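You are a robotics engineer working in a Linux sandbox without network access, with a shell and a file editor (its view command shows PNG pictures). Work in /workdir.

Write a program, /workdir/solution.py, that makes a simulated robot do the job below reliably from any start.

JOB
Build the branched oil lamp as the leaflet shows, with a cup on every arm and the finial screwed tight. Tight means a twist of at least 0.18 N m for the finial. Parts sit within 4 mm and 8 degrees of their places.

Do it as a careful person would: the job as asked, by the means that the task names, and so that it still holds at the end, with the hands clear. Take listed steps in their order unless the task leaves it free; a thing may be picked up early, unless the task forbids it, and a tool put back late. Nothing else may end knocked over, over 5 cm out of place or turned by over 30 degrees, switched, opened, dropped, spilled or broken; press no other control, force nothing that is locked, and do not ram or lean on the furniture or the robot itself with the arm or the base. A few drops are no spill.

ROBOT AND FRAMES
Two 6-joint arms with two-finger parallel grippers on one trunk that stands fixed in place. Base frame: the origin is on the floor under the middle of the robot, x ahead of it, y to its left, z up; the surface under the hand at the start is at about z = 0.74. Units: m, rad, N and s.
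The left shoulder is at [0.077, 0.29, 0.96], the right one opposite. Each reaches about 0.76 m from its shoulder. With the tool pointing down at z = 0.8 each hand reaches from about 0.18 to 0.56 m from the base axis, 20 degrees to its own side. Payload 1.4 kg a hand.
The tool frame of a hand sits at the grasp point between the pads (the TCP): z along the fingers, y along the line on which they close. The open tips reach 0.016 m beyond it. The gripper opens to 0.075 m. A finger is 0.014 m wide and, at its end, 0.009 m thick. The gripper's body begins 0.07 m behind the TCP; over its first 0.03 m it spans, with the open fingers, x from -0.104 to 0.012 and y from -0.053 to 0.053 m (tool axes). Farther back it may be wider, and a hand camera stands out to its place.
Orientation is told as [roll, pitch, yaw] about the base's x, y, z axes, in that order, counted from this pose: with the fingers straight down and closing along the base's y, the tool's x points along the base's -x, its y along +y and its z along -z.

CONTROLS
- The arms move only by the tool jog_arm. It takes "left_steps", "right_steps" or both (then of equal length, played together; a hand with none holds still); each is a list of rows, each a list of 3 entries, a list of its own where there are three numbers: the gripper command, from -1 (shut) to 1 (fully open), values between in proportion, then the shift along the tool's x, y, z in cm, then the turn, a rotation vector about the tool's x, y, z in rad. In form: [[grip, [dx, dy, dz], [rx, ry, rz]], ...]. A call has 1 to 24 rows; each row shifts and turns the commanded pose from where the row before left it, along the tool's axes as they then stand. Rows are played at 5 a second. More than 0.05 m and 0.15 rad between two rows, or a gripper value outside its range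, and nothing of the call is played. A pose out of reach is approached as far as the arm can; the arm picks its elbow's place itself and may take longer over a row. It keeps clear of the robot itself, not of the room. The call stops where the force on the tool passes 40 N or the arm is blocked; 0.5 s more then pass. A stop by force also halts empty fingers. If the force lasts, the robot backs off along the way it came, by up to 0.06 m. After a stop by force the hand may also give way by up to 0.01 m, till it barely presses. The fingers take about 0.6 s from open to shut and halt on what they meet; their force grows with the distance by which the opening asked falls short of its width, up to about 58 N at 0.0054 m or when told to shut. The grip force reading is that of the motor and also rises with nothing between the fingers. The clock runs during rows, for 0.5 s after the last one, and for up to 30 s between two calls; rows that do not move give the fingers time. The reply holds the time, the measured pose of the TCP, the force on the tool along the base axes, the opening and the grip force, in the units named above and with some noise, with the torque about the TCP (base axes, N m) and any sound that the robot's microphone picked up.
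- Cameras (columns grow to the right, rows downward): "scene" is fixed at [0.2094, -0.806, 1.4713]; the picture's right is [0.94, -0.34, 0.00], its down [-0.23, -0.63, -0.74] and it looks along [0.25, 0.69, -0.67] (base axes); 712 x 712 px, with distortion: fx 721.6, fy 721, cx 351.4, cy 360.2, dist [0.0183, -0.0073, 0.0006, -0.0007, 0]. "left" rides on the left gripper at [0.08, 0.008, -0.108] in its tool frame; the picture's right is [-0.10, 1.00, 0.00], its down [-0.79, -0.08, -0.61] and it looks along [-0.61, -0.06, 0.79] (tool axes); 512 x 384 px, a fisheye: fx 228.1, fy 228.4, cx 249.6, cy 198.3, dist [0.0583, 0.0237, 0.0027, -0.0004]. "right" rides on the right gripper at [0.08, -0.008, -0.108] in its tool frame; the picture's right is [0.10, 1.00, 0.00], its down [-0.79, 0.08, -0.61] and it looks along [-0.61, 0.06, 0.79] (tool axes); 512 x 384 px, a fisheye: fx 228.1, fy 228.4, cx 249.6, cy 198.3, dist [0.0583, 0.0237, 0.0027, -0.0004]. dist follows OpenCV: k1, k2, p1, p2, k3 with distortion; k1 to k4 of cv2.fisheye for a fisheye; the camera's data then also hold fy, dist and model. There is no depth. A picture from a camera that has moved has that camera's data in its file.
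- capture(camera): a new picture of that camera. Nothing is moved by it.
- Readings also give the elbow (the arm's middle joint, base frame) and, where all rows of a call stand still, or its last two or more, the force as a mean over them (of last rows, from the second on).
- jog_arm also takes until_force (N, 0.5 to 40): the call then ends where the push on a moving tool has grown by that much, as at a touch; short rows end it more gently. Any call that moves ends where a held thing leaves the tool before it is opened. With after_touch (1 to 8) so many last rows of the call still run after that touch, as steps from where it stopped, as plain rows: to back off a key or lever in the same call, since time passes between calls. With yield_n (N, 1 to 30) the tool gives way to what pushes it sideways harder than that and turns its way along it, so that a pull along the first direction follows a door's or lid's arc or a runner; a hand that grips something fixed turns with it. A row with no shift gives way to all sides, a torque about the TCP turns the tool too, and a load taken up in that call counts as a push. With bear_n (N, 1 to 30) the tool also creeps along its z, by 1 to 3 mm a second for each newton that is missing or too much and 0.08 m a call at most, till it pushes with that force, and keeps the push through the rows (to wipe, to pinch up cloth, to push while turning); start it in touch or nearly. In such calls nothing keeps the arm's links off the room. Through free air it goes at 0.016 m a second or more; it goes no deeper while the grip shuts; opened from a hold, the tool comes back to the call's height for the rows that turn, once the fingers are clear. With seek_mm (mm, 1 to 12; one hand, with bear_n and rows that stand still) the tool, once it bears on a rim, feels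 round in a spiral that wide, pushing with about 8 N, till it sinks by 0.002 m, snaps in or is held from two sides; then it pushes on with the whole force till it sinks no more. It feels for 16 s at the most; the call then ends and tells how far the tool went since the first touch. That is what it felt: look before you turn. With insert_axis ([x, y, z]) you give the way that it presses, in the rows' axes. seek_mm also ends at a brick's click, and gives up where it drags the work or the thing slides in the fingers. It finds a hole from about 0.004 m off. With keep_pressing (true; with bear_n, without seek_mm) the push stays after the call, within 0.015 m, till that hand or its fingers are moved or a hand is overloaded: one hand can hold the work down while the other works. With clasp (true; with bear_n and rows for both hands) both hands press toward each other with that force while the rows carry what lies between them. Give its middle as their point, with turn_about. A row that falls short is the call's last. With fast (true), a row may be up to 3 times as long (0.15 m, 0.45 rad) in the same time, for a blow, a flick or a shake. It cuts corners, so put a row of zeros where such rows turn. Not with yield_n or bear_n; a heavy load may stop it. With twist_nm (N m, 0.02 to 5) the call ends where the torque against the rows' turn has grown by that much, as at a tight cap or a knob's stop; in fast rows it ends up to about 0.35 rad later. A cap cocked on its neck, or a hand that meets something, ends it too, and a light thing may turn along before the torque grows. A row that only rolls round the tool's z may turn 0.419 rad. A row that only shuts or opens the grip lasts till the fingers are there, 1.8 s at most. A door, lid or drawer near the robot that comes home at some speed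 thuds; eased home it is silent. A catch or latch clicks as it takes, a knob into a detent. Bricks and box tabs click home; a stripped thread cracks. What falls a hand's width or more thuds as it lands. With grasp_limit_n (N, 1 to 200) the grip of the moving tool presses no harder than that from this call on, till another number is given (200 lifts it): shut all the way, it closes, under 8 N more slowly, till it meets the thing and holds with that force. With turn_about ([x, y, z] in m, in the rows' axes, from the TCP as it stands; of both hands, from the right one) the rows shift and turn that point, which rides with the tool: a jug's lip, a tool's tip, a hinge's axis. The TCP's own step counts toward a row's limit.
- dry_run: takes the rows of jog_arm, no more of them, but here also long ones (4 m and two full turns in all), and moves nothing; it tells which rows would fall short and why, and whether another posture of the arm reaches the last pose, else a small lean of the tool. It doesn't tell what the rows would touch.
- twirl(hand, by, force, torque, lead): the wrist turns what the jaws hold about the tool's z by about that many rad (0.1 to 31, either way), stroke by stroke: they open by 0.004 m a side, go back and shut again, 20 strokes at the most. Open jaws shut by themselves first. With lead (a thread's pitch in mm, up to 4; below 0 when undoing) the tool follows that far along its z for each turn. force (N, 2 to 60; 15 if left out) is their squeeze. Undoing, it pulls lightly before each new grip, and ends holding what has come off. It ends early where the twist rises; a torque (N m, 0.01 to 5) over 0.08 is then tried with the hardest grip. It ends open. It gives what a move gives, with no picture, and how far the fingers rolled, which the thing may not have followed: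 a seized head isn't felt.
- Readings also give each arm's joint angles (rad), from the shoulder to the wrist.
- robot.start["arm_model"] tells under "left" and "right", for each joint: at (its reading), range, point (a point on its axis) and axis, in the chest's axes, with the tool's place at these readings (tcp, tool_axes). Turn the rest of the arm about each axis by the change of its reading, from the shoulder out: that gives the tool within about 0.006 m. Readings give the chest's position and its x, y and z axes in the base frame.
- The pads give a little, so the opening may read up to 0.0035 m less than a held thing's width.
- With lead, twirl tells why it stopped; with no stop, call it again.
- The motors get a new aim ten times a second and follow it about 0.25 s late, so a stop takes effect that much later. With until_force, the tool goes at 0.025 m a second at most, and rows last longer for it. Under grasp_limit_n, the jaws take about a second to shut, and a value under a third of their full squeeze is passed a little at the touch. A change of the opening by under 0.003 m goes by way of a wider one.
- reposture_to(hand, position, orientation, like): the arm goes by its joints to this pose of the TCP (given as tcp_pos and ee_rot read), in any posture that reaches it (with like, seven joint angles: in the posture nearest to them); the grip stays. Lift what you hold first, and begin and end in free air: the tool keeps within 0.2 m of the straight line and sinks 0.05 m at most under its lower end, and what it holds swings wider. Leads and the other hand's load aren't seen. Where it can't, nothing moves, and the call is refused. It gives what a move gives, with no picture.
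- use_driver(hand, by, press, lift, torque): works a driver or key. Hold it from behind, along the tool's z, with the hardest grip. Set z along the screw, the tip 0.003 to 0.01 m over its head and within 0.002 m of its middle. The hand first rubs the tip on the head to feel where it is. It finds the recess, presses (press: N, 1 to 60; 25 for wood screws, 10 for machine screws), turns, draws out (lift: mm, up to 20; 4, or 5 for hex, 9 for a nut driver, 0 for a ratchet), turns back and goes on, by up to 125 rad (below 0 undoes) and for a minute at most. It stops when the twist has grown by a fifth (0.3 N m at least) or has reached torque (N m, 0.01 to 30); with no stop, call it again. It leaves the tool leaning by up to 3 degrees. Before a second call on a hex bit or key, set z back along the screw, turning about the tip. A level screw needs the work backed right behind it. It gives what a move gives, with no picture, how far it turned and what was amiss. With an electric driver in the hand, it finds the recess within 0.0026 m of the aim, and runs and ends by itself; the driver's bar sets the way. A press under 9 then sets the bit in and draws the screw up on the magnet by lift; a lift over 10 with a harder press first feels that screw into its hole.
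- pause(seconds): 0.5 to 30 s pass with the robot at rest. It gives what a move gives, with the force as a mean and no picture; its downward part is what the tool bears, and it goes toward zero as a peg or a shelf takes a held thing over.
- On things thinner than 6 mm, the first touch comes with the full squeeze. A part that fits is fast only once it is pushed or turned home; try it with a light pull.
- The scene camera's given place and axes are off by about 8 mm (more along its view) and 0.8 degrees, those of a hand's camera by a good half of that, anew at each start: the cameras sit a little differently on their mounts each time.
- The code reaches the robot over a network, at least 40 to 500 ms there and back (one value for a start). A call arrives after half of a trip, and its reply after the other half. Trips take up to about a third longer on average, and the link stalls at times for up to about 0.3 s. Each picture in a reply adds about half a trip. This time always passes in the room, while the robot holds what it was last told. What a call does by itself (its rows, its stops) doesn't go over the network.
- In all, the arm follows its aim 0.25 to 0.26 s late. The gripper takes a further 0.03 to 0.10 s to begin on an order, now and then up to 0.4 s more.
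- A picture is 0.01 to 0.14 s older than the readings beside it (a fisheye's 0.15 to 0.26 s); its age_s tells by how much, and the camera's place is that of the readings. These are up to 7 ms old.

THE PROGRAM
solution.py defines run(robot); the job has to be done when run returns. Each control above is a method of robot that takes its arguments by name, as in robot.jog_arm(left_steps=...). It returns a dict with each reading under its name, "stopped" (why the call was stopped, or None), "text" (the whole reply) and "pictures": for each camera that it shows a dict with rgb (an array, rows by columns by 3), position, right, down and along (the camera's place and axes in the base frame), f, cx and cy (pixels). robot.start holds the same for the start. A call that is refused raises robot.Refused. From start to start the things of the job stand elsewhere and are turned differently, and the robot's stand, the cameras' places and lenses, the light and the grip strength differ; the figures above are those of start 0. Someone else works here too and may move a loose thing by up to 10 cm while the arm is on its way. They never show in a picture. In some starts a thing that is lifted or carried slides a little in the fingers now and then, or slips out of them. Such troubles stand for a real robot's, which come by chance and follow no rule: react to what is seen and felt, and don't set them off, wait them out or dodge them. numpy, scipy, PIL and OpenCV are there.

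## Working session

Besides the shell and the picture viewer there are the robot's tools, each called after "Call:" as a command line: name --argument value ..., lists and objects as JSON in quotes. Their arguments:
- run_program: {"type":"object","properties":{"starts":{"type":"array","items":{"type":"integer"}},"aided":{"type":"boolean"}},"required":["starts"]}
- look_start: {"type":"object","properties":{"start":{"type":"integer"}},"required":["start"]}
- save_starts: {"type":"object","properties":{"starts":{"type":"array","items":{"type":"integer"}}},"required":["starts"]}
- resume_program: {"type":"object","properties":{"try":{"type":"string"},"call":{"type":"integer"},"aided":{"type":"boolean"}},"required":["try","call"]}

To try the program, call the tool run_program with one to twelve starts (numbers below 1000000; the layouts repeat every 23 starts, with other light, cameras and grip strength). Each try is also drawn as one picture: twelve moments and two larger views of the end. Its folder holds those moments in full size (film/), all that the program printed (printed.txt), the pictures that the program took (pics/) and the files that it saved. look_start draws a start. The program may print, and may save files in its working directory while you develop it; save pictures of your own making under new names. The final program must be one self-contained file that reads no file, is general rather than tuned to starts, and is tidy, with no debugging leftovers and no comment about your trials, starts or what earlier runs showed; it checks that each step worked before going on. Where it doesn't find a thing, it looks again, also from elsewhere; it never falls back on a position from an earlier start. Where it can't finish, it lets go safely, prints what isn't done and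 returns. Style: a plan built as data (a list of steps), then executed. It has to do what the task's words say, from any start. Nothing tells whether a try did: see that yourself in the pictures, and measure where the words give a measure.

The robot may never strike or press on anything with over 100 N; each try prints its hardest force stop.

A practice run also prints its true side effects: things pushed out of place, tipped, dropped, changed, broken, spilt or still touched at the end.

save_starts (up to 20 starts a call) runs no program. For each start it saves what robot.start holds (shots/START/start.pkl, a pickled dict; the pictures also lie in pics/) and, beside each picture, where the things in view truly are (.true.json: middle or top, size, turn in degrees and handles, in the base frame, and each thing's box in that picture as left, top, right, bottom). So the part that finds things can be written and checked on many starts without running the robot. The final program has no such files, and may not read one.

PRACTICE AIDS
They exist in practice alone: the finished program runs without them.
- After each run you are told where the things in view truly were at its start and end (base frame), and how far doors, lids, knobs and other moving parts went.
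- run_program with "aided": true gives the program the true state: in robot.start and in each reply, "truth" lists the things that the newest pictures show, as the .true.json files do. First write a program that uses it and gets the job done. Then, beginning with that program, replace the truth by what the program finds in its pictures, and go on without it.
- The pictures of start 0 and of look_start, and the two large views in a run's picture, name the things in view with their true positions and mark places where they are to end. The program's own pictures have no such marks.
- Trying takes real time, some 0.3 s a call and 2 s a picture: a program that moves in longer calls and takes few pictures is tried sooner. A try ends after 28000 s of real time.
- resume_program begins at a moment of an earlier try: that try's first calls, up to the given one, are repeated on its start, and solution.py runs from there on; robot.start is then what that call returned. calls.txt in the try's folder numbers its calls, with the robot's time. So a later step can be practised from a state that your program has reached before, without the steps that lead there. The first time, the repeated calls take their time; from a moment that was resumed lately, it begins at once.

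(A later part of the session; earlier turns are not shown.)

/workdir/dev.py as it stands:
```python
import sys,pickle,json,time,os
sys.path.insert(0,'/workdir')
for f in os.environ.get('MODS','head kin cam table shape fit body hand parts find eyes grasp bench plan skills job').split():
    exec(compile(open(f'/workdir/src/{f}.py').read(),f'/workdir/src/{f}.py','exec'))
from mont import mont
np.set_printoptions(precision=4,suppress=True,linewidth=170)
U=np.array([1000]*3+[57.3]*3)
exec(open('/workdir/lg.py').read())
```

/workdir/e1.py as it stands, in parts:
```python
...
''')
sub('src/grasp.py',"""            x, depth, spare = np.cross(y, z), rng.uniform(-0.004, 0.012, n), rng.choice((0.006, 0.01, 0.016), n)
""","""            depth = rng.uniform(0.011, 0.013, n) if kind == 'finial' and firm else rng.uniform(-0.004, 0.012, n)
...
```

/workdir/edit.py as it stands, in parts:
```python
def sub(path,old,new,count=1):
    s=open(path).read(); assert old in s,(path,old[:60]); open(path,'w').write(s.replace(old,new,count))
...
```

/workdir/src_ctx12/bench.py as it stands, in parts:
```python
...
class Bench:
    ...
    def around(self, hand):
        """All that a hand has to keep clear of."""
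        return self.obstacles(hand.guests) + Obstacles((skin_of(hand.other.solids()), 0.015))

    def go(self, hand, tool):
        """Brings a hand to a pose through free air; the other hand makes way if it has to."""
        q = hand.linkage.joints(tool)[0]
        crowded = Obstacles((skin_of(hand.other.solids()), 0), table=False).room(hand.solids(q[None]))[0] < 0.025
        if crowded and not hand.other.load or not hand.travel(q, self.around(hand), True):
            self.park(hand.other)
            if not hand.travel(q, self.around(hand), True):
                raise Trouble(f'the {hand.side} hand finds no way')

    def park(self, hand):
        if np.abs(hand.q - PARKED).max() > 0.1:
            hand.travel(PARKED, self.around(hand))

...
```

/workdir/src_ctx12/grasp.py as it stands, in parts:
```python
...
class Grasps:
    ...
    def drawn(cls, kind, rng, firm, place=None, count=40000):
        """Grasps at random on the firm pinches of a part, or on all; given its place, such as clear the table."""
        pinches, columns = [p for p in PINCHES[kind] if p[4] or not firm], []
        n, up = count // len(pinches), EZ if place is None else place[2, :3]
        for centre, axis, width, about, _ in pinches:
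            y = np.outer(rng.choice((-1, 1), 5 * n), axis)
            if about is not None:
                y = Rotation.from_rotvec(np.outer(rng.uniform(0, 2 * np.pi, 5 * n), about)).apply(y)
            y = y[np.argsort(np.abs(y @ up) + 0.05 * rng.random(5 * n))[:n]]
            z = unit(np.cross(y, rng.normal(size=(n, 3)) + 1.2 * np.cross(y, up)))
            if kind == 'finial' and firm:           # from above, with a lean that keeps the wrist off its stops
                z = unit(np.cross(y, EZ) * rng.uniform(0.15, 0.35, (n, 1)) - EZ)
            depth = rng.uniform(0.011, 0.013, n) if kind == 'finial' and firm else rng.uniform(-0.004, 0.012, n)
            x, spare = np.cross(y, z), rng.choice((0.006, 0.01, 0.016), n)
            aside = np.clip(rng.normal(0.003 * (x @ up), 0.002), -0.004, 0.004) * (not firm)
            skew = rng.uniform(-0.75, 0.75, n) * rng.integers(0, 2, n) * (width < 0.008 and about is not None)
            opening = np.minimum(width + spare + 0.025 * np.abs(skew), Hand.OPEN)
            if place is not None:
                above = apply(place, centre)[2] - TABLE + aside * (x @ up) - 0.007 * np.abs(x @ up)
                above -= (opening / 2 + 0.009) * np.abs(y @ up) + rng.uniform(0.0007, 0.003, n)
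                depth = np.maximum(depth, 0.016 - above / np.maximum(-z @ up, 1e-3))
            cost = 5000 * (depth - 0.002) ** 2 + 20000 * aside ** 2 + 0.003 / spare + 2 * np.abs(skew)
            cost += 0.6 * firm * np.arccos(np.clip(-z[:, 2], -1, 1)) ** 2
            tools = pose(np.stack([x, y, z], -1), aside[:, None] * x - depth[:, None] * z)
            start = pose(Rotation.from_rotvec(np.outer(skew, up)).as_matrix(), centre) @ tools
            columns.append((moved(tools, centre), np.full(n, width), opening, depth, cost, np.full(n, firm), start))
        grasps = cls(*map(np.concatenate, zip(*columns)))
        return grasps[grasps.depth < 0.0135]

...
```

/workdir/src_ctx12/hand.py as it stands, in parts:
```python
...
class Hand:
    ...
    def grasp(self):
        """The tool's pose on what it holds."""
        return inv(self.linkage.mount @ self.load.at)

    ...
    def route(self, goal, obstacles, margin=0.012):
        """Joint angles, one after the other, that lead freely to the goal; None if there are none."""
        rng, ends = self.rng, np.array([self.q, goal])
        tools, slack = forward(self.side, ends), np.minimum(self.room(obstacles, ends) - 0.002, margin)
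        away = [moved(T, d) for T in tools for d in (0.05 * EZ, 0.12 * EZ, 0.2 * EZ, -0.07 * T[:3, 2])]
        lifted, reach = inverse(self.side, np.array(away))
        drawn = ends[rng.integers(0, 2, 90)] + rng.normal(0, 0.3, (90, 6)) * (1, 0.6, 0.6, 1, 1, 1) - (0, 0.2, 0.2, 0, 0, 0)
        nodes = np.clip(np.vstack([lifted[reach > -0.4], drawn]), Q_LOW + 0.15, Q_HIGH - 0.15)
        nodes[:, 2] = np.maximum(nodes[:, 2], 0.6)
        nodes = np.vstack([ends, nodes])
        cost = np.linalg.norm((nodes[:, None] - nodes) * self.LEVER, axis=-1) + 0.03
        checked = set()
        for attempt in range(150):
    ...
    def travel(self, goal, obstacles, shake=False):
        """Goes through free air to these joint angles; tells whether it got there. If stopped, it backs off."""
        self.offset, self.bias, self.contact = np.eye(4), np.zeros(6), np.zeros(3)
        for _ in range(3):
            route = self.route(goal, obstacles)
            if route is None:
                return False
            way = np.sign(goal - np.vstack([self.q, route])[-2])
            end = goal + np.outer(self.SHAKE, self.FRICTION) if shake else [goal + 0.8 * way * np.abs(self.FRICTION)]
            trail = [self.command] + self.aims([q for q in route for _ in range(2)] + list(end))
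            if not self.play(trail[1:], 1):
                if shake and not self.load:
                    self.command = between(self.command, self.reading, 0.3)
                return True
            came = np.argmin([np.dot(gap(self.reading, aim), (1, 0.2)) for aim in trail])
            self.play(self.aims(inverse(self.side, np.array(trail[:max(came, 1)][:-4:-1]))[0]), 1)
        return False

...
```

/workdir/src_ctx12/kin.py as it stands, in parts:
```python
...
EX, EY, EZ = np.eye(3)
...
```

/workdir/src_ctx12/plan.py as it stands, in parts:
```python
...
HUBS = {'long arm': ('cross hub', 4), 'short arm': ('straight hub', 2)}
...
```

```bash
cd /workdir; cat src/plan.py
```

```text
# ---------------------------------------------------------------- where the parts belong

ROD_TOP = 0.218
HEIGHTS = {'dish': 0.024, 'short baluster': 0.046, 'cross hub': 0.076, 'tall baluster': 0.094,
           'straight hub': 0.154, 'bowl': 0.172, 'finial': 0.2086}
HUBS = {'long arm': ('cross hub', 4), 'short arm': ('straight hub', 2)}
REACH = {'long arm': 0.085, 'short arm': 0.0486}


def turns(n):
    return pose(spin(2, np.arange(n) * 2 * np.pi / n))


def lead(kind):
    """How far above its seat a part first meets its host."""
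    return ROD_TOP - HEIGHTS[kind] if kind in HEIGHTS else 0.0157 if kind in HUBS else 0.0075


def hover(kind):
    """How far above its host a part is brought through free air."""
    return 0.009 if kind == 'finial' else 0.025


def free_seats(bench, kind):
    """The hosts that have room for a part, and the poses that it may take on them."""
    lamp = bench.lamp.family
    if kind in HEIGHTS:
        return [(lamp[1], shift(z=HEIGHTS[kind]) @ turn) for turn in turns(4 if 'hub' in kind else 72)]
    if kind in HUBS:
        hub = next(thing for thing in lamp if thing.kind == HUBS[kind][0])
        seats = turns(HUBS[kind][1]) @ shift(x=SOCKET / 1000, z=0.018)
        return [(hub, seat) for seat in seats if all(gap(seat, arm.at)[0] > 0.012 for arm in hub.guests)]
    return [(arm, shift(x=REACH[arm.kind], z=0.0245) @ turn) for arm in lamp if arm.kind in HUBS and not arm.guests
            for turn in turns(72)]


# ---------------------------------------------------------------- choosing grasps

SLACK = 0.007                       # how much wider than a part the fingers open to let it go
STROKE = 2.3                        # how far the wrist turns the finial in one go
STANDOFF = 0.06                     # how far before a grasp the careful moves begin


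class Stop:
    """Tool poses, one for each candidate of a plan, where a hand has to stand clear of obstacles.

    Obstacles without a table are given in a part's axes, and only the gripper counts against them."""
    LEAST, ENOUGH = 0.002, 0.008

    def __init__(self, hand, tools, width, obstacles):
        self.hand, self.tools, self.width, self.obstacles = hand, tools, np.minimum(width, Hand.OPEN), obstacles

    def strain(self, index, grace):
        """How awkward the poses are for the arm; infinite where it can't stand."""
        if not self.obstacles.table:
            return 0.0
        tools = self.tools[index]
        q, room = self.hand.rough_joints(tools)
        room = room + 20 * grace
        lowest = (tools[:, 2, :3] @ CORNERS.T).min(1) + tools[:, 2, 3] - np.abs(tools[:, 2, 1]) * self.width[index] / 2
        return np.where((room > 0.08) & (lowest > TABLE), 0.03 / np.maximum(room - 0.04, 0.04)
                        + 0.1 * np.abs(q[:, 4] - np.pi / 2), np.inf)

    def room(self, index):
        hand, tools, width = self.hand, self.tools[index], self.width[index]
        if not self.obstacles.table:
            return self.obstacles.room(gripper(hand.side, tools, width), self.ENOUGH, -0.001)
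        q = hand.joints(tools)[0]
        return np.minimum(self.obstacles.room(hand.solids(q, width), self.ENOUGH, -0.001),
                          hand.off_trunk(q, width, self.ENOUGH, -0.001))


def sift(cost, stops, wanted=10, patience=4000, grace=0.0):
    """The candidates that pass all stops, with that much grace, the best first, and their costs."""
    index = np.nonzero(np.isfinite(cost))[0]
    cost = cost[index]
    for stop in stops:
        cost = cost + stop.strain(index, grace) / np.sqrt(len(stops))
        index, cost = index[np.isfinite(cost)], cost[np.isfinite(cost)]
    room, tried = np.zeros(len(index)), np.arange(min(patience, len(index)))
    ranks = np.argsort(cost)[tried + ((tried / patience) ** 2 * (len(index) - len(tried))).astype(int)]
    for batch in np.split(ranks, [50, 150, 300, 600, 1000, 1500, 2200, 3000]):
        room[batch] = Stop.ENOUGH
        for stop in stops:
            batch = batch[room[batch] > Stop.LEAST]
            if len(batch):
                room[batch] = np.minimum(room[batch], stop.room(index[batch]) + grace)
        if (room > Stop.LEAST).sum() >= 3 * wanted or (room > 0.005).sum() >= wanted:
            break
    cost = cost + 0.0025 / np.maximum(room, 1e-6)
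    passed = np.nonzero(room > Stop.LEAST)[0]
    passed = passed[np.argsort(cost[passed])]
    return index[passed], cost[passed]


class Snug(Stop):
    """The fingers on a part, or drawn back from it: they may come as close as they like, but must not touch."""

    def __init__(self, hand, thing, grasps, back=0.0):
        skin = apply(inv(thing.place), skin_of([member.solid for member in thing.family]))
        super().__init__(hand, drawn_back(grasps.tools, back), grasps.width + (SLACK - 0.002 if back else 0.002),
                         Obstacles((skin, 0), table=False))

    def room(self, index):
        room = self.obstacles.room(gripper(self.hand.side, self.tools[index], self.width[index]), 0.001, -0.003) + 0.0005
        return np.where(room > 0, self.ENOUGH, self.LEAST + room)


def taking(bench, hand, thing, grasps, grace=0.0):
    """The stops of a hand that takes a part from where it is; with grace, it may come that much closer to things."""
    tools, obstacles = thing.place @ grasps.start, bench.obstacles().wider(-grace)
    return [Stop(hand, drawn_back(tools, back), grasps.opening, obstacles) for back in (0, STANDOFF, 0.025)] + [
        Snug(hand, thing, grasps), Stop(hand, moved(tools, 0.04 * EZ), grasps.width, bench.obstacles(thing.family))]


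class Mount:
    """How parts get mounted: with which grasps, on which seats, and let go how far above them.

    Once a part is on the rod, the hand may pivot about its pads, so that the rod passes the gripper's body."""
    PIVOT_HEIGHT = 0.16

    def __init__(self, hand, kind, grasps, hosts, seats, drop, pivot):
        self.hand, self.kind, self.grasps, self.hosts, self.seats = hand, kind, grasps, hosts, seats
        self.drop, self.pivot, self.cost = drop, pivot, grasps.cost + 25 * drop + 0.4 * (pivot != 0) + 0.3 * np.abs(pivot)

    def __getitem__(self, k):
        return Mount(self.hand, self.kind, self.grasps[k], *(np.asarray(a)[k] for a in (self.hosts, self.seats, self.drop, self.pivot)))

    @classmethod
    def drawn(cls, bench, hand, kind, grasps):
        hosts, seats = map(np.array, zip(*free_seats(bench, kind)))
        rng, n, low = bench.rng, len(grasps), HEIGHTS.get(kind, 1) < 0.1
        which = rng.integers(0, len(seats), n)
        drop = low * np.maximum(rng.uniform(-0.03, 0.04, n), 0)
        lean = np.arctan2(-grasps.tools[:, 2, 0], -grasps.tools[:, 2, 2])
        pivot = low * (rng.random(n) < 0.7) * (lean - rng.uniform(0.98, 1.25, n))
        return cls(hand, kind, grasps, hosts[which], seats[which], drop, pivot)

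    @property
    def turning(self):
        """The height over its seat at which the hand pivots about the part."""
        return np.maximum(self.PIVOT_HEIGHT - HEIGHTS.get(self.kind, 1) - self.grasps.pinch[..., 2], self.drop)

    def aim(self, height, turn=np.eye(4)):
        """The tool's pose with the held part at a height over its seat."""
        return moved(self.hosts.place @ self.seats, height * EZ) @ turn @ self.hand.grasp

    @property
    def height(self):
        """How far the held part is above its seat."""
        return (self.hand.tool - self.aim(0))[2, 3]

    @property
    def mouth(self):
        """Where the part first meets its host."""
        return (self.hosts.place @ self.seats)[:3, 3] + lead(self.kind) * (self.kind not in HUBS) * EZ

    def path(self):
        """Points all over the arm and the part, wherever they go while it is mounted."""
        tools = [stop.tools[0] for stop in self[None].stops(self.hand.load, None) if type(stop) is Stop]
        return skin_of([solid for q in self.hand.joints(np.array(tools))[0] for solid in self.hand.bulk(q)])

    def stops(self, thing, obstacles):
        places = {host: host.place for host in set(self.hosts)}
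        seats, hand, grasps = np.reshape([places[host] for host in self.hosts], (-1, 4, 4)) @ self.seats, self.hand, self.grasps
        after, turning = grasps.pivoted(self.pivot), self.turning

        def stop(grasps, height, back=0.0, slack=0.0, turn=0.0):
            tools = drawn_back(moved(seats, np.multiply.outer(height, EZ)) @ pose(spin(2, -turn)) @ grasps.tools, back)
            return Stop(hand, tools, grasps.width + slack, obstacles)

        stops = [stop(after, self.drop, slack=SLACK), stop(grasps, lead(self.kind) + hover(self.kind))]
        if self.kind == 'finial':
            stops += [stop(grasps, 0.003, slack=SLACK, turn=share * STROKE) for share in (1.1, 0.75, 0.5, 0.25)]
        else:
            stops += [stop(grasps, turning), stop(after, turning), stop(after, (turning + self.drop) / 2),
                      stop(after, self.drop, 0.02, SLACK), stop(after, self.drop, 0.045, SLACK)]
        if self.kind in HUBS:                       # the rod must not stand between the fingers
            stops.append(stop(after, self.drop, slack=-after.width))
        return stops + [Snug(hand, thing, after, back) for back in (0, 0.012, 0.024)]


def plan_mounts(bench, hand, thing, grasps, stops=(), wanted=10):
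    """Ways to mount a part with some of these grasps, which also pass some more stops; the best first."""
    mounts = Mount.drawn(bench, hand, thing.kind, grasps)
    stops = mounts.stops(thing, bench.obstacles([thing])) + list(stops)
    index, mounts.cost = sift(mounts.cost, stops, wanted, grace=0.0025 * (thing.host is hand))
    return [(cost, mounts[k]) for k, cost in zip(index, mounts.cost)]


def plan_direct(bench, hand, thing):
    """Ways for one hand to mount a part, after picking it up if it has not yet."""
    if thing.host is hand:
        return plan_mounts(bench, hand, thing, hand.hold.as_held(hand).repeated(4000)) if hand.hold.firm else []
    grasps = Grasps.drawn(thing.kind, bench.rng, True, thing.place)
    return plan_mounts(bench, hand, thing, grasps, taking(bench, hand, thing, grasps))


class Laden(Stop):
    """A stop at which the part in the hand has to be clear of the obstacles too."""

    def __init__(self, hand, thing, places, grasps, obstacles):
        super().__init__(hand, places @ grasps.tools, grasps.width, obstacles)
        self.places, self.shape = places, thing.shape

    def room(self, index):
        cargo = self.obstacles.room([(self.shape, self.places[index])], self.ENOUGH + 0.004, self.LEAST)
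        return np.minimum(super().room(index), cargo - 0.004)


def any_grasps(bench, hand, thing, grace=0.0):
    """Grasps by which a part can be lifted, or the one by which it is held; and the stops on the way to them."""
    if thing.host is hand:
        return hand.hold.as_held(hand).repeated(1), []
    grasps = Grasps.drawn(thing.kind, bench.rng, False, thing.place, 80000)
    return grasps, taking(bench, hand, thing, grasps, grace)


def plan_pass(bench, giver, thing):
    """A way to pass a part to the other hand, which can then mount it: the two grasps and the part's place in the air."""
    gives, stops = any_grasps(bench, giver, thing)
    if stops and not len(sift(gives.cost, stops, 1, 1500)[0]):
        return None
    mounts = plan_mounts(bench, giver.other, thing, Grasps.drawn(thing.kind, bench.rng, True), wanted=5)
    for take in [way.grasps for _, way in mounts[:1] + mounts[1::4][:2 if stops else 8]]:
        bulk = [solid for back in (0, 0.015, 0.03, STANDOFF) for width in (take.width, take.opening)
                for solid in gripper(giver.other.side, drawn_back(take.tools, back), width)]
        near = Obstacles((skin_of(bulk), 0.002 if stops else 0.0), table=False)
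        apart = [Stop(giver, drawn_back(gives.tools, back), gives.width + SLACK, near) for back in (0, 0.015, 0.04)]
        for k in sift(gives.cost, apart[:1] + stops + apart[1:], 4, 1500)[0][:9:3]:
            place = meeting(bench, giver, thing, gives[k], take)
            if place is not None:
                return gives[k], take, place
    return None


def meeting(bench, giver, thing, give, take, n=100000):
    """The best place at which both hands can hold a part at once, if there is one."""
    rng, taker, obstacles = bench.rng, giver.other, bench.obstacles([thing]).wider(0.012)
    R, middles = Rotation.random(n, rng).as_matrix(), rng.uniform((0.26, -0.12, 0.07), (0.54, 0.3, 0.3), (n, 3))
    places = pose(R, middles + TABLE * EZ - R @ thing.shape.middle)
    places = places[taker.rough_joints(places @ take.tools)[1] > 0.12]
    places = places[giver.rough_joints(places @ give.tools)[1] > 0.12]
    stops = [Stop(hand, drawn_back(places @ grasp.tools, back), np.full(len(places), grasp.opening), obstacles)
             for hand, grasp, back in ((taker, take, 0), (giver, give, 0.05), (taker, take, STANDOFF))]
    stops.append(Laden(giver, thing, places, give.repeated(len(places)), obstacles))
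    for place in places[sift(3 * places[:, 2, 3], stops, 8, 600)[0]]:
        q = {hand: hand.joints(place @ grasp.tools)[0] for hand, grasp in ((giver, give), (taker, take))}
        limbs = {hand: Obstacles((skin_of(hand.solids(q[hand])), 0), table=False) for hand in q}
        if all(limbs[hand.other].room(hand.solids(q[hand][None])[-len(LIMBS):])[0] > 0.02 for hand in q):
            return place
    return None


# ---------------------------------------------------------------- making room

SWAY = 0.02 * EY                    # how far the lamp slides to and fro while it is turned


def workplace(bench):
    """Where the lamp is best built: the right hand reaches all its seats there, and the left hand the cups'."""
    shape, at = bench.clutter.top
    spots = np.c_[np.arange(0.36, 0.5, 0.002), np.full(70, -0.11), np.full(70, TABLE)]
    rims = spots[:, None] + 0.074 * spin(2, np.arange(12) * np.pi / 6)[:, :, 0] - 0.02 * EZ
    return spots[(shape.depth(apply(inv(at), rims)) < 0).all(1).argmax()]


def lamp_zones(bench):
    """The room that the lamp needs, round the workplace and on its way there: lines on the table, and their radii."""
    return [(workplace(bench), workplace(bench), 0.115), (bench.lamp.at[:3, 3], workplace(bench), 0.088)]


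def approach_zone(thing):
    """The room that the nearer hand needs to get at a part."""
    toward = min((shoulder(side) - thing.middle for side in SIDES), key=np.linalg.norm)
    return thing.middle, thing.middle + 0.3 * toward, 0.075


def leeway(zones, points):
    """How far the points lie outside these zones."""
    distances = []
    for start, end, radius in zones:
        way, offsets = (end - start)[:2], (points - start)[..., :2]
        along = np.clip(offsets @ way / (way @ way + 1e-9), 0, 1)
        distances.append(np.linalg.norm(offsets - along[..., None] * way, axis=-1) - radius)
    return np.min(distances, 0)


def free_spots(bench, thing, zones, count):
    """Spots on the table, outside the zones, that have room for a part and are handy for its hand; and their costs.

    Arms reach the right hand by way of the left one; cups may wait on either side till the lamp has arms."""
    rng, (top, at), radius = bench.rng, bench.clutter.top, thing.shape.radius
    waits = thing.kind == 'cup' and not bench.mounted('long arm')
    sides = SIDES[:1] if thing.kind in HUBS else SIDES if waits else SIDES[1:]
    spots = rng.uniform((0.2, -0.62, TABLE), (0.62, 0.62, TABLE), (20000, 3))
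    others = np.vstack([skin_of(bench.solids([thing])), bench.clutter.points])
    free = cKDTree(others[:, :2]).query(spots[:, :2])[0] - radius
    edge = (top.skin[:, :2].max(0) - np.abs(apply(inv(at), spots)[:, :2])).min(1) - radius
    aside = leeway(zones, spots) - radius
    far = np.min([np.abs(np.linalg.norm((spots - shoulder(side))[:, :2], axis=1) - 0.34) for side in sides], 0)
    cost = 12 * np.maximum(far - 0.06, 0) + 25 * np.maximum(0.05 - free, 0) + 15 * np.maximum(0.06 - aside, 0)
    cost += np.linalg.norm(spots - thing.middle, axis=1) + 20 * np.maximum(0.04 - edge, 0)
    cost += 100 * ((free < 0.008) | (edge < 0.005) | (aside < 0.01))
    chosen = np.argsort(cost)[(max((cost < 100).sum(), 50) * rng.random(count) ** 3).astype(int)]
    return spots[chosen], cost[chosen]


def resting_places(bench, thing, zones, grasps):
    """Free places on the table for a part in these grasps: their poses, leans and costs.

    An arm is laid on its side, or leant over so far that it lies down by itself; the other parts stand.
    At need, a part that is in hand is set down just as it hangs in the fingers."""
    rng, shape, count = bench.rng, thing.shape, len(grasps)
    (spots, cost), yaws = free_spots(bench, thing, zones, count), spin(2, rng.uniform(-np.pi, np.pi, count))
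    R, leans = yaws.copy(), np.zeros(count)
    if thing.kind in HUBS:
        side, leans = rng.integers(0, 2, count), np.maximum(rng.uniform(-0.8, 0.9, count), 0)
        R = R @ np.array([swing(down, -EZ) for down in shape.rests[:2]])[side]
        R = R @ spin(0, np.sign(shape.rests[side, 1]) * leans)
    anyhow = (rng.random(count) < 0.1) & bool(thing.host)
    R[anyhow] = (yaws @ DOWN @ inv(grasps.tools)[:, :3, :3])[anyhow]
    p, lift = spots - R @ shape.middle, anyhow * rng.uniform(0, 0.02, count)
    p[:, 2] = TABLE + lift - (R[:, 2] @ shape.skin[ConvexHull(shape.skin).vertices].T).min(1)
    return pose(R, p), leans * ~anyhow, cost + np.where(anyhow, 5 + 100 * lift, leans)


def plan_stagings(bench, hand, thing, zones, grace=0.0):
    """Ways for a hand to put a part somewhere handier: cost, grasp, place, and how far it leans there."""
    (grasps, stops), obstacles = any_grasps(bench, hand, thing, grace), bench.obstacles([thing])
    index, cost = sift(grasps.cost, stops, 30) if stops else ([0], np.zeros(1))
    if not len(index):
        return []
    which = bench.rng.integers(0, len(index), 30000)
    grasps = grasps[index][which]
    places, leans, extra = resting_places(bench, thing, zones, grasps)
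    stops = [Stop(hand, drawn_back(moved(places, 0.002 * EZ) @ grasps.tools, back), grasps.width + SLACK, obstacles)
             for back in (0, 0.045)] + [Laden(hand, thing, moved(places, 0.03 * EZ), grasps, obstacles)]
    return [(c, grasps[k], places[k], leans[k]) for k, c in zip(*sift(cost[which] + extra, stops, 5))]


def askew(place):
    """How far the lamp is turned from standing with its arms crosswise to the robot, as the hands reach them best."""
    return np.abs(wrap(4 * np.arctan2(place[..., 1, 0], place[..., 0, 0]) - np.pi)) / 4


def plan_slides(bench, hand):
    """Ways for a hand to slide the lamp to the workplace by its rod: cost, grasp and the place where it ends."""
    foot, obstacles = bench.lamp, bench.obstacles(bench.lamp.family)
    grasps = Grasps.drawn('foot', bench.rng, True, foot.at)
    turn = bench.rng.uniform(-0.8, 0.8, len(grasps))
    ends = pose(spin(2, turn) @ foot.at[:3, :3], workplace(bench))
    halfway = pose(spin(2, turn / 2) @ foot.at[:3, :3], (foot.at[:3, 3] + workplace(bench)) / 2)
    stops = taking(bench, hand, foot, grasps) + [
        Stop(hand, drawn_back(places @ grasps.tools, back), grasps.width + SLACK, obstacles.wider(0.006))
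        for places, back in ((ends, 0), (ends, 0.045), (halfway, 0), (moved(ends, SWAY), 0), (moved(ends, -SWAY), 0))]
    cost = grasps.cost + 25 * grasps.pinch[:, 2] + 0.3 * np.abs(turn) + 10 * askew(ends) ** 2
    return [(c, grasps[k], ends[k]) for k, c in zip(*sift(cost, stops, 5))]
```

```bash
cd /workdir; cat u17.py; cat mock.py; cat mockall.sh; cat exp/dbg.py
```

```text
exec(open('/workdir/mock.py').read().split("if __name__")[0])
N=31; LOGF=open('/dev/null','w'); M=Mock(); STAT={}; BENCH=Bench(M)
_r=Hand.route
def route(self,goal,obst,*a):
    r=_r(self,goal,obst,*a)
    if r is None:
        ends=np.array([self.q,goal]); builtins.print(M.calls,self.side,'no route',np.degrees(ends).round().tolist(),forward(self.side,ends)[:,:3,3].round(3).tolist(),'room',self.room(obst,ends)*1e3,'other',np.degrees(self.other.q).round(),self.other.tool[:3,3],[f.name for f in traceback.extract_stack()[-5:-1]])
        if self.other.load:
            builtins.print('  parts',[Obstacles(c[:0]+(c[0].data,c[1]),table=False).room(self.bulk(ends))*1e3 for c in obst.clouds])
            builtins.print('  again',[_r(self,goal,obst) is not None for _ in range(6)]); raise SystemExit
    return r
Hand.route=route
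carry_out(BENCH,PLAN)
exec(open('/workdir/dev.py').read())
import traceback, builtins
os.makedirs('runs/mock',exist_ok=True)
class Mock:
    class Refused(Exception): pass
    def __init__(s):
        s.start=pickle.load(open('/workdir/shots/0/start.pkl','rb')); s.r=dict(s.start); s.calls=s.pics=s.rows=0; s.block={k:0 for k in SIDES}; s.bench=None
        s.T={k:pose(Rotation.from_euler('xyz',s.r[k+'_ee_rot']).as_matrix()@DOWN,s.r[k+'_tcp_pos']) for k in SIDES}
    def jog_arm(s,**k):
        s.calls+=1; text=''
        for side in SIDES:
            Q=[]
            for g,d,r in k.get(side+'_steps',[]):
                assert np.linalg.norm(d)<=5 and np.linalg.norm(r)<=(0.419 if abs(r[0])+abs(r[1])+np.abs(d).sum()<1e-9 else 0.15),(d,r)
                T=s.T[side]@twist(np.r_[np.array(d)/100,r]); s.rows+=1
                q,room=inverse(side,T)
                if min((q-Q_LOW).min(),(Q_HIGH-q).min())<-0.01 or room<-0.3: text='out of reach'; log('   MOCK out of reach',side,np.degrees(q).round()); break
                s.T[side]=T; w=0.0375*(g+1); Q.append(q)
                if w>s.block[side]: s.block[side]=0
                s.r[side+'_width']=max(w,s.block[side])
            s.r[side+'_tcp_pos']=s.T[side][:3,3]; s.r[side+'_ee_rot']=Rotation.from_matrix(s.T[side][:3,:3]@DOWN).as_euler('xyz')
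        return dict(s.r,stopped=None,text=text)
def log(*a): builtins.print('%d'%M.calls,*a,file=LOGF,flush=True)
print=log; SETBACKS=2; said=lambda r:''
class S:
    support,count=0.9,100
def look(self,hand):
    M.pics+=1; v=View(M.start['pictures'][hand.side],hand.lens,hand.place,hand.side); v.q=hand.q; hand.view=v; return v
Eyes.look=Eyes.glance=look; Hand.STIFFNESS=Hand.STIFFNESS*1e9
Bench.confirm=lambda self,t,v:True
Bench.refit=lambda self,things,views,*a:{t:[S] for t in things}
Bench.gone=lambda self,v:[]; Bench.brass_at=lambda *a:(1,100)
def align_lamp(self):
    v=self.look_round(apply(self.lamp.at,0.11*EZ),(-0.7,0.7),0.7,0.19,0.1)
    if len(v)<2: log('   WARN align views',len(v))
Bench.align_lamp=align_lamp
Strokes.twist=property(lambda s:0.35*(s.turned+s.angle>8)); Strokes.holds=lambda s:True
_regrip=Strokes.regrip
def regrip(s,f):
    try: _regrip(s,f)
    except Slip: pass
    M.block[s.hand.side]=0.0264
Strokes.regrip=regrip
def unshape(d): s=Shape(); s.__dict__.update(d); return s
def survey(self):
    B=pickle.load(open(f'ds/{N}_bench.pkl','rb')); C=self.clutter=Clutter.__new__(Clutter); C.__dict__.update(B['clutter'])
    C.top=(unshape(B['top'][0]),B['top'][1]); C.rack=[(unshape(s),a) for s,a in B['rack']]
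    for h in self.hands: self.park(h)
    if not any(k=='foot' for k,_ in B['things']): B['things']+=[(k,a) for k,a,*_ in pickle.load(open(f'ds/{N}_found.pkl','rb')) if k=='foot']
    for k,at in B['things']:
        t=Thing(k,at)
        if k=='foot': self.lamp=t; t.at=pose(spin(2,N*1.0),np.r_[at[:2,3],TABLE]); Thing('rod',t.at).put(t,t.at,spread(0.2,0.1))
        self.things+=t.family
    self.fixed=Obstacles((C.points,0.001)); self.eyes.map=True; self.align_lamp()
Bench.survey=survey
Bench.search=lambda *a:0
_take=take_hold
def take_hold(hand,thing,grasp,*a):
    M.block[hand.side]=float(grasp.width); _take(hand,thing,grasp,*a)
    if thing.kind!='foot': thing.at=inv(hand.linkage.mount)@twist(hand.rng.normal(0,1,6)*[5e-4,2e-4,7e-4,0.004,0.015,0.004])@hand.linkage.mount@thing.at
def traced(name):
    f=globals()[name]
    def g(*a,**k):
        t=time.process_time(); c=M.calls; r=f(*a,**k)
        d=[x.side if isinstance(x,Hand) else '%s%s'%(x.kind,x.middle[:2].round(2)) if isinstance(x,Thing) else x.hand.side+' pivot %.2f drop %.3f'%(x.pivot,x.drop) if isinstance(x,Mount) else '' for x in a]
        log('  ',name,*[x for x in d if x],'cpu %.1f'%(time.process_time()-t),len(r) if isinstance(r,list) else '' if r is None else bool(r)); STAT[name]=STAT.get(name,0)+1; return r
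    globals()[name]=g
for name in os.environ.get('TR','pick put_down slide hand_over seat plan_direct plan_pass plan_stagings plan_slides').split(): traced(name)
_watch=Bench.watch
def watch(self,hand,*a,**k):
    t=time.process_time(); r=_watch(self,hand,*a,**k)
    if r: d=r[0].at[:3,3]-a[0]; log('   VP',hand.side,'span %.2f elev %.0f az %.0f'%(np.linalg.norm(d),np.degrees(np.arcsin(unit(d)[2])),np.degrees(np.arctan2(d[1],d[0]))%360),'cpu %.1f'%(time.process_time()-t))
    if not r: log('   WARN no viewpoint',hand.side,a[0].round(3)); STAT['noview']=STAT.get('noview',0)+1
    return r
Bench.watch=watch
_follow=Hand.follow
def follow(self,tools,*a,**k):
    if BENCH.lamp and len(tools):
        q=self.joints(np.array(tools))[0]; near=[t for t in BENCH.things if np.linalg.norm(t.middle-self.tool[:3,3])<0.0 or t.host is self]
        r=BENCH.obstacles([x for t in near for x in t.family]+(self.other.guests)).room(self.solids(q))
        if r.min()<-0.001: log('   WARN glide room %.1f'%(r.min()*1e3),self.side,traceback.extract_stack()[-3].name,traceback.extract_stack()[-4].name); STAT['tight']=STAT.get('tight',0)+1
    return _follow(self,tools,*a,**k)
Hand.follow=follow
if __name__=='__main__':
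  for N in map(int,sys.argv[1:]):
    LOGF=open(f'runs/mock/{N}.txt','w'); M=Mock(); STAT={}; t0=time.process_time(); BENCH=Bench(M); done='all'
    try:
        name=''
        def logged(n,f):
            def g(*a): log(n); f(*a)
            return g
        un=carry_out(BENCH,[(n,logged(n,f),a) for n,f,a in PLAN])
        if un: done='FAIL ['+un[0]+']'
    except Exception: log(traceback.format_exc()); done='EXC '+name
    builtins.print(N,done,'calls',M.calls,'rows',M.rows,'pics',M.pics,'cpu %.0f'%(time.process_time()-t0),{k:v for k,v in STAT.items() if not k.startswith(('plan','best','seat'))},flush=True)
#!/bin/bash
cd /workdir; export OMP_NUM_THREADS=1; echo ${@:-$(seq 23 45)} | xargs -n1 -P2 python3 mock.py > v/mock.txt 2>&1; sort v/mock.txt


import pickle, time, io, os, sys, traceback, builtins
np.set_printoptions(precision=2,suppress=True,linewidth=170)
U=np.array([1000]*3+[57.3]*3)
class Counting:
    def __init__(s,robot,n=0): s._r,s.n,s.start,s.Refused,s.last=robot,n,robot.start,robot.Refused,robot.start; s.wait=0; s.t=0
    def __getattr__(s,name):
        f=getattr(s._r,name)
        def call(**k):
            t=time.time(); s.n+=1; s.last=f(**k); s.wait+=time.time()-t; s.t=s.last.get('t',s.t)
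            if s.last.get('truth'): s.truth=s.last['truth']
            if s.last.get('stopped'): log('   STOP',name,s.last['stopped'][:70])
            elif 'out of reach' in s.last.get('text',''): log('   SHORT',[l[:200] for l in s.last['text'].split('\n') if 'out of reach' in l])
            snd=[l[:150] for l in s.last.get('text','').split('\n') if 'sound' in l or 'heard' in l or 'microphone' in l]
            if snd: log('   SOUND',snd)
            return s.last
        return call
R=None; LOGF=open('log.txt','w'); T0=time.time()
def log(*a): builtins.print('%d|%.0f'%(R.n,R.t),*a,file=LOGF,flush=True)
def statics():
    d={('shape',k):v for k,v in SHAPES.items()}; d['robot',]=R
    d.update({('class',k):v for k,v in globals().items() if isinstance(v,type) and v.__module__==Thing.__module__})
    return d
def checkpoint(name,obj):
    ids={id(v):k for k,v in statics().items()}
    class P(pickle.Pickler):
        def persistent_id(s,o): return ids.get(id(o))
    for h in obj[0].hands:
        h.reply=None
        if h.view:
            for k in ('clear','shades','brass','evidence'): h.view.__dict__.pop(k,None)
        h.lens._grid=None
    import gzip
    with gzip.open(f'ck_{name}.pkl','wb',1) as f: P(f).dump((R.n,obj))
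    log('checkpoint',name,'real %.0f wait %.0f cpu %.0f'%(time.time()-T0,R.wait,time.process_time()))
def restore(path):
    d=statics()
    class Un(pickle.Unpickler):
        def persistent_load(s,k): return d[k]
    import gzip
    R.n,obj=Un(gzip.open(path,'rb')).load()
    for h in obj[0].hands:
        pass
    return obj
def overlay(s,px=256,half=None):
    T=s.relative(); c=apply(T,s.shape.middle); half=half or min(max(s.shape.radius*1.2,0.03),0.07)
    if s.shape is SHAPES['rod']: c,half=apply(T,np.array([0,0,0.19])),0.04
    if s.focus is not None: c,half=apply(T,s.focus),0.035
    z=unit(c); y=unit(EY-z*(z@EY)); x=np.cross(y,z)
    u,w=np.meshgrid(*[np.linspace(-half,half,px)]*2)
    im=cv2.remap(s.view.rgb,s.view.lens.project(c+u[...,None]*x+w[...,None]*y).astype(np.float32),None,cv2.INTER_CUBIC)
    if s.count:
        d=apply(T,s.shape.edges[s.index,0]); d=d*(np.linalg.norm(c)/(d@z))[:,None]
        for a,b in ((np.c_[d@x,d@y]+half)*(px-1)/2/half).round().astype(int):
            if 0<=a<px and 0<=b<px: im[b,a]=(0,255,0)
    return im
def snap(seen,tag=''):
    ims=[overlay(s) for S in seen.values() for s in S if s.count]
    if ims:
        im=np.hstack(ims[:6]).copy(); cv2.putText(im,f'{R.n} {tag}',(3,14),0,0.45,(0,255,255),1); os.makedirs('ov',exist_ok=True); cv2.imwrite(f'ov/{R.n:04d}{tag}.jpg',im[...,::-1])
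_refit=Bench.refit
def refit(self,things,views,*a,**k):
    before={t:t.place for t in things}; seen=_refit(self,things,views,*a,**k)
    log('  fit',' | '.join('%s %s l=%.2f s=%s'%(t.kind,(np.r_[t.middle-apply(before[t],t.shape.middle),rotvec(t.place[:3,:3]@before[t][:3,:3].T)]*U).round(1),likeness(S),','.join('%.2f/%d'%(s.support,s.count) for s in S)) for t,S in seen.items()),'loc',[int(v.marks is not None) for v in views])
    snap(seen); return seen
Bench.refit=refit
def tool_pose(pitch=0,yaw=0,p=(0,0,0),roll=0):
    return pose(spin(2,np.radians(yaw))@spin(1,-np.radians(pitch))@spin(0,np.radians(roll))@DOWN,p)
def truth(name): return [(t['centre'],t['yaw'],t['tilt']) for t in getattr(R,'truth',[]) if name in t['name']]
def said(r): return [l for l in r['text'].split('\n') if not l.startswith(('left_','right_','chest','truth','t:'))]
MOVES=[]
_play=Hand.play
def play(self,aims,rest=0,**o):
    q0,c0=self.q,inverse(self.side,self.command)[0]; r=_play(self,aims,rest,**o)
    MOVES.append(dict(n=R.n,side=self.side,c0=c0,q0=q0,c=inverse(self.side,self.command)[0],q=self.q,rows=len(aims),rest=rest,o=o,stop=r,load=self.load and self.load.kind,F=self.force))
    if 'bear_n' in o: log('   bear',said(self.reply))
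    return r
Hand.play=play
_settle=Hand.settle; _glide=Hand.glide; SET=[]
def settle(self,tool,*a,**k):
    SET[:]=[0]
    try: _settle(self,tool,*a,**k)
    finally: log('   settle',*SET[1:]); SET[:]=[]
def glide(self,tool,*a,**k):
    r=_glide(self,tool,*a,**k); e=((self.tool[:3,3]-tool[:3,3])*1e3).round(1)
    if SET: SET.append(e)
    else: log('   glide',e,'F',self.force.round(0),'w %.1f'%(self.width*1e3))
    return r
Hand.settle,Hand.glide=settle,glide
VIEWS=[]; _look=Eyes.glance
def look(self,hand):
    v=_look(self,hand); model=hand.linkage.tool(hand.q)@hand.linkage.mount
    v.n=R.n; VIEWS.append(dict(n=R.n,side=hand.side,q=hand.q,load=hand.load and hand.load.kind,model=model,at=v.at,info=v.information,loc=v.marks is not None and len(v.marks[0])))
    os.makedirs('views',exist_ok=True); cv2.imwrite(f'views/{R.n:04d}.png',np.dstack([v.rgb[...,::-1],255-v.hidden.astype(np.uint8)]))
    return v
Eyes.glance=look
GAUGE=[]
def gauge(bench):
    A,B=[],[]
    for t in R.start['truth'] if 'truth' in R.start else []:
        c=np.array(t['centre']); near=[x for x in bench.things if x.standing and x.kind.split()[-1] in t['name'] and np.linalg.norm(x.middle[:2]-c[:2])<0.035]
        if near: A.append(c[:2]); B.append(near[0].middle[:2])
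    if len(A)>3: GAUGE[:]=[cv2.estimateAffinePartial2D(np.array(A),np.array(B),method=cv2.LMEDS)[0]]
def true_off(thing):
    c=[np.r_[GAUGE[0]@np.r_[t['centre'][:2],1],t['centre'][2]] for t in getattr(R,'truth',[]) if GAUGE and thing.kind.split()[-1] in t['name']]
    return min([((thing.middle-p)*1e3).round(1) for p in c],key=lambda d:np.linalg.norm(d[:2]),default=None)
def run(robot):
    global R
    R=Counting(robot)
    try: main(R)
    except Exception: log(traceback.format_exc()); builtins.print('EXC',traceback.format_exc()[-300:])
    pickle.dump(MOVES,open('moves.pkl','wb')); pickle.dump(VIEWS,open('views.pkl','wb'))
    log('end real %.0f wait %.0f cpu %.0f'%(time.time()-T0,R.wait,time.process_time()))
```

```bash
cd /workdir; export OMP_NUM_THREADS=1; cat > /tmp/e.py <<'EOF'
exec(open('/workdir/edit.py').read())
sub('src/hand.py',"""            if route is None:
                return False
""","""            if route is None:
                continue
""")
sub('src/hand.py',"(0.05 * EZ, 0.12 * EZ, 0.2 * EZ, -0.07 * T[:3, 2])]","(0.05 * EZ, 0.12 * EZ, 0.2 * EZ, -0.05 * T[:3, 2], -0.12 * T[:3, 2])]")
sub('src/bench.py','''        """Brings a hand to a pose through free air; the other hand makes way if it has to."""''','''        """Brings a hand to a pose through free air; the other hand makes way if it has to, unless it holds a part out."""''')
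sub('src/bench.py',"""            self.park(hand.other)
            if not hand.travel(q, self.around(hand), True):
""","""            if not hand.other.load:
                self.park(hand.other)
            if not hand.travel(q, self.around(hand), True):
""")
sub('src/grasp.py',"""            cost += 0.6 * firm * np.arccos(np.clip(-z[:, 2], -1, 1)) ** 2
""","""            cost += 0.6 * firm * np.arccos(np.clip(-z[:, 2], -1, 1)) ** 2 + 2 * (kind in HUBS) * (1 - np.abs(y @ axis)) * (width > 0.008)
""")
EOF
python3 /tmp/e.py; cat dev.py; echo 'STACK_ONLY=[]' > exp/full.py; ./mk.sh exp/dbg.py exp/full.py exp/e11.py; time ./mockall.sh 25 31
```

```text
import sys,pickle,json,time,os
sys.path.insert(0,'/workdir')
for f in os.environ.get('MODS','head kin cam table shape fit body hand parts find eyes grasp bench plan skills job').split():
    exec(compile(open(f'/workdir/src/{f}.py').read(),f'/workdir/src/{f}.py','exec'))
from mont import mont
np.set_printoptions(precision=4,suppress=True,linewidth=170)
U=np.array([1000]*3+[57.3]*3)
exec(open('/workdir/lg.py').read())
25 FAIL [tighten the finial] calls 3836 rows 17102 pics 306 cpu 154 {'slide': 2, 'pick': 24, 'hand_over': 6, 'put_down': 5, 'tight': 2109}
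31 FAIL [tighten the finial] calls 3798 rows 16764 pics 303 cpu 146 {'pick': 25, 'put_down': 6, 'tight': 2187, 'slide': 1, 'hand_over': 5}
real	2m35.470s
user	4m53.131s
sys	0m8.179s
```

```bash
cd /workdir; grep -v "WARN glide\|tighten [0-9]" runs/mock/25.txt | tail -30 | cut -c1-220; grep "tighten [0-9]" runs/mock/25.txt | head -5
```

```text
2768   regrip 30 off [-0.0183 -0.014   0.0048] w 0.0
2769   stroke 2.3 2.31 None off [-1.8127 -2.4393  1.0429] F [-0.8 -0.4  0. ] T [0.02 0.01 0.  ] 0.00 w 26.4
2774   regrip 30 off [-0.0183 -0.014   0.0048] w 0.0
2775   stroke 4.6 2.31 None off [-1.8199 -2.4303  1.0206] F [-0.8 -0.4  0. ] T [0.02 0.01 0.  ] 0.00 w 26.4
2780   regrip 30 off [-0.0183 -0.014   0.0048] w 0.0
2781   stroke 6.9 2.31 None off [-1.827  -2.421   0.9984] F [-0.8 -0.4  0. ] T [0.02 0.01 0.  ] 0.35 w 26.4
2786   regrip 200 off [-0.0183 -0.014   0.0047] w 0.0
2836   regrip 200 off [-0.0183 -0.014   0.0047] w 0.0
2886   regrip 200 off [-0.0183 -0.014   0.0047] w 0.0
2936   regrip 200 off [-0.0183 -0.014   0.0047] w 0.0
2986   regrip 200 off [-0.0183 -0.014   0.0047] w 0.0
3036   regrip 200 off [-0.0183 -0.014   0.0046] w 0.0
3086   regrip 200 off [-0.0183 -0.014   0.0046] w 0.0
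3136   regrip 200 off [-0.0183 -0.014   0.0046] w 0.0
3186   regrip 200 off [-0.0183 -0.014   0.0046] w 0.0
3236   regrip 200 off [-0.0183 -0.014   0.0045] w 0.0
3286   regrip 200 off [-0.0183 -0.014   0.0045] w 0.0
3336   regrip 200 off [-0.0183 -0.014   0.0045] w 0.0
3386   regrip 200 off [-0.0183 -0.014   0.0045] w 0.0
3436   regrip 200 off [-0.0183 -0.014   0.0045] w 0.0
3486   regrip 200 off [-0.0183 -0.014   0.0045] w 0.0
3536   regrip 200 off [-0.0183 -0.014   0.0045] w 0.0
3586   regrip 200 off [-0.0183 -0.014   0.0045] w 0.0
3636   regrip 200 off [-0.0183 -0.014   0.0045] w 0.0
3686   regrip 200 off [-0.0183 -0.014   0.0045] w 0.0
3736   regrip 200 off [-0.0183 -0.014   0.0045] w 0.0
3786   regrip 200 off [-0.0183 -0.014   0.0045] w 0.0
3831   end [  -9.5757    0.3022   -6.8403    0.2606    0.4009 -129.7025]
3834   sits [ 0.  0. -0.  0.  0.  0.]
3834 tighten the finial: the finial is not tight
627   tighten 0.050 0.056 off [ 1.6223 -0.3225 -0.1822] F [-0.8 -0.4  0. ] T [0.02 0.01 0.  ] 0.35 w 26.4
628   tighten 0.100 0.103 off [0.4686 0.1346 0.573 ] F [-0.8 -0.4  0. ] T [0.02 0.01 0.  ] 0.35 w 26.4
629   tighten 0.150 0.156 off [ 1.4223 -0.449  -2.315 ] F [-0.8 -0.4  0. ] T [0.02 0.01 0.  ] 0.35 w 26.4
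630   tighten 0.200 0.203 off [0.5738 0.1585 2.9907] F [-0.8 -0.4  0. ] T [0.02 0.01 0.  ] 0.35 w 26.4
631   tighten 0.250 0.256 off [ 0.3571 -1.1411 -3.9751] F [-0.8 -0.4  0. ] T [0.02 0.01 0.  ] 0.35 w 26.4
```

```bash
cd /workdir; export OMP_NUM_THREADS=1; sed -i 's/lambda s:0.35\*(s.turned/lambda s:0.4*(s.turned/' mock.py; (nice -n 19 python3 mock.py 25 31 32 > v/mock.txt 2>&1 &); free -m; df -h /workdir | tail -1; du -sh runs
```

```text
               total        used        free      shared  buff/cache   available
Mem:            3987         358        3535          13         330        3628
Swap:              0           0           0
/dev/vda        252G  6.4G   75G   8% /
4.4G	runs
```

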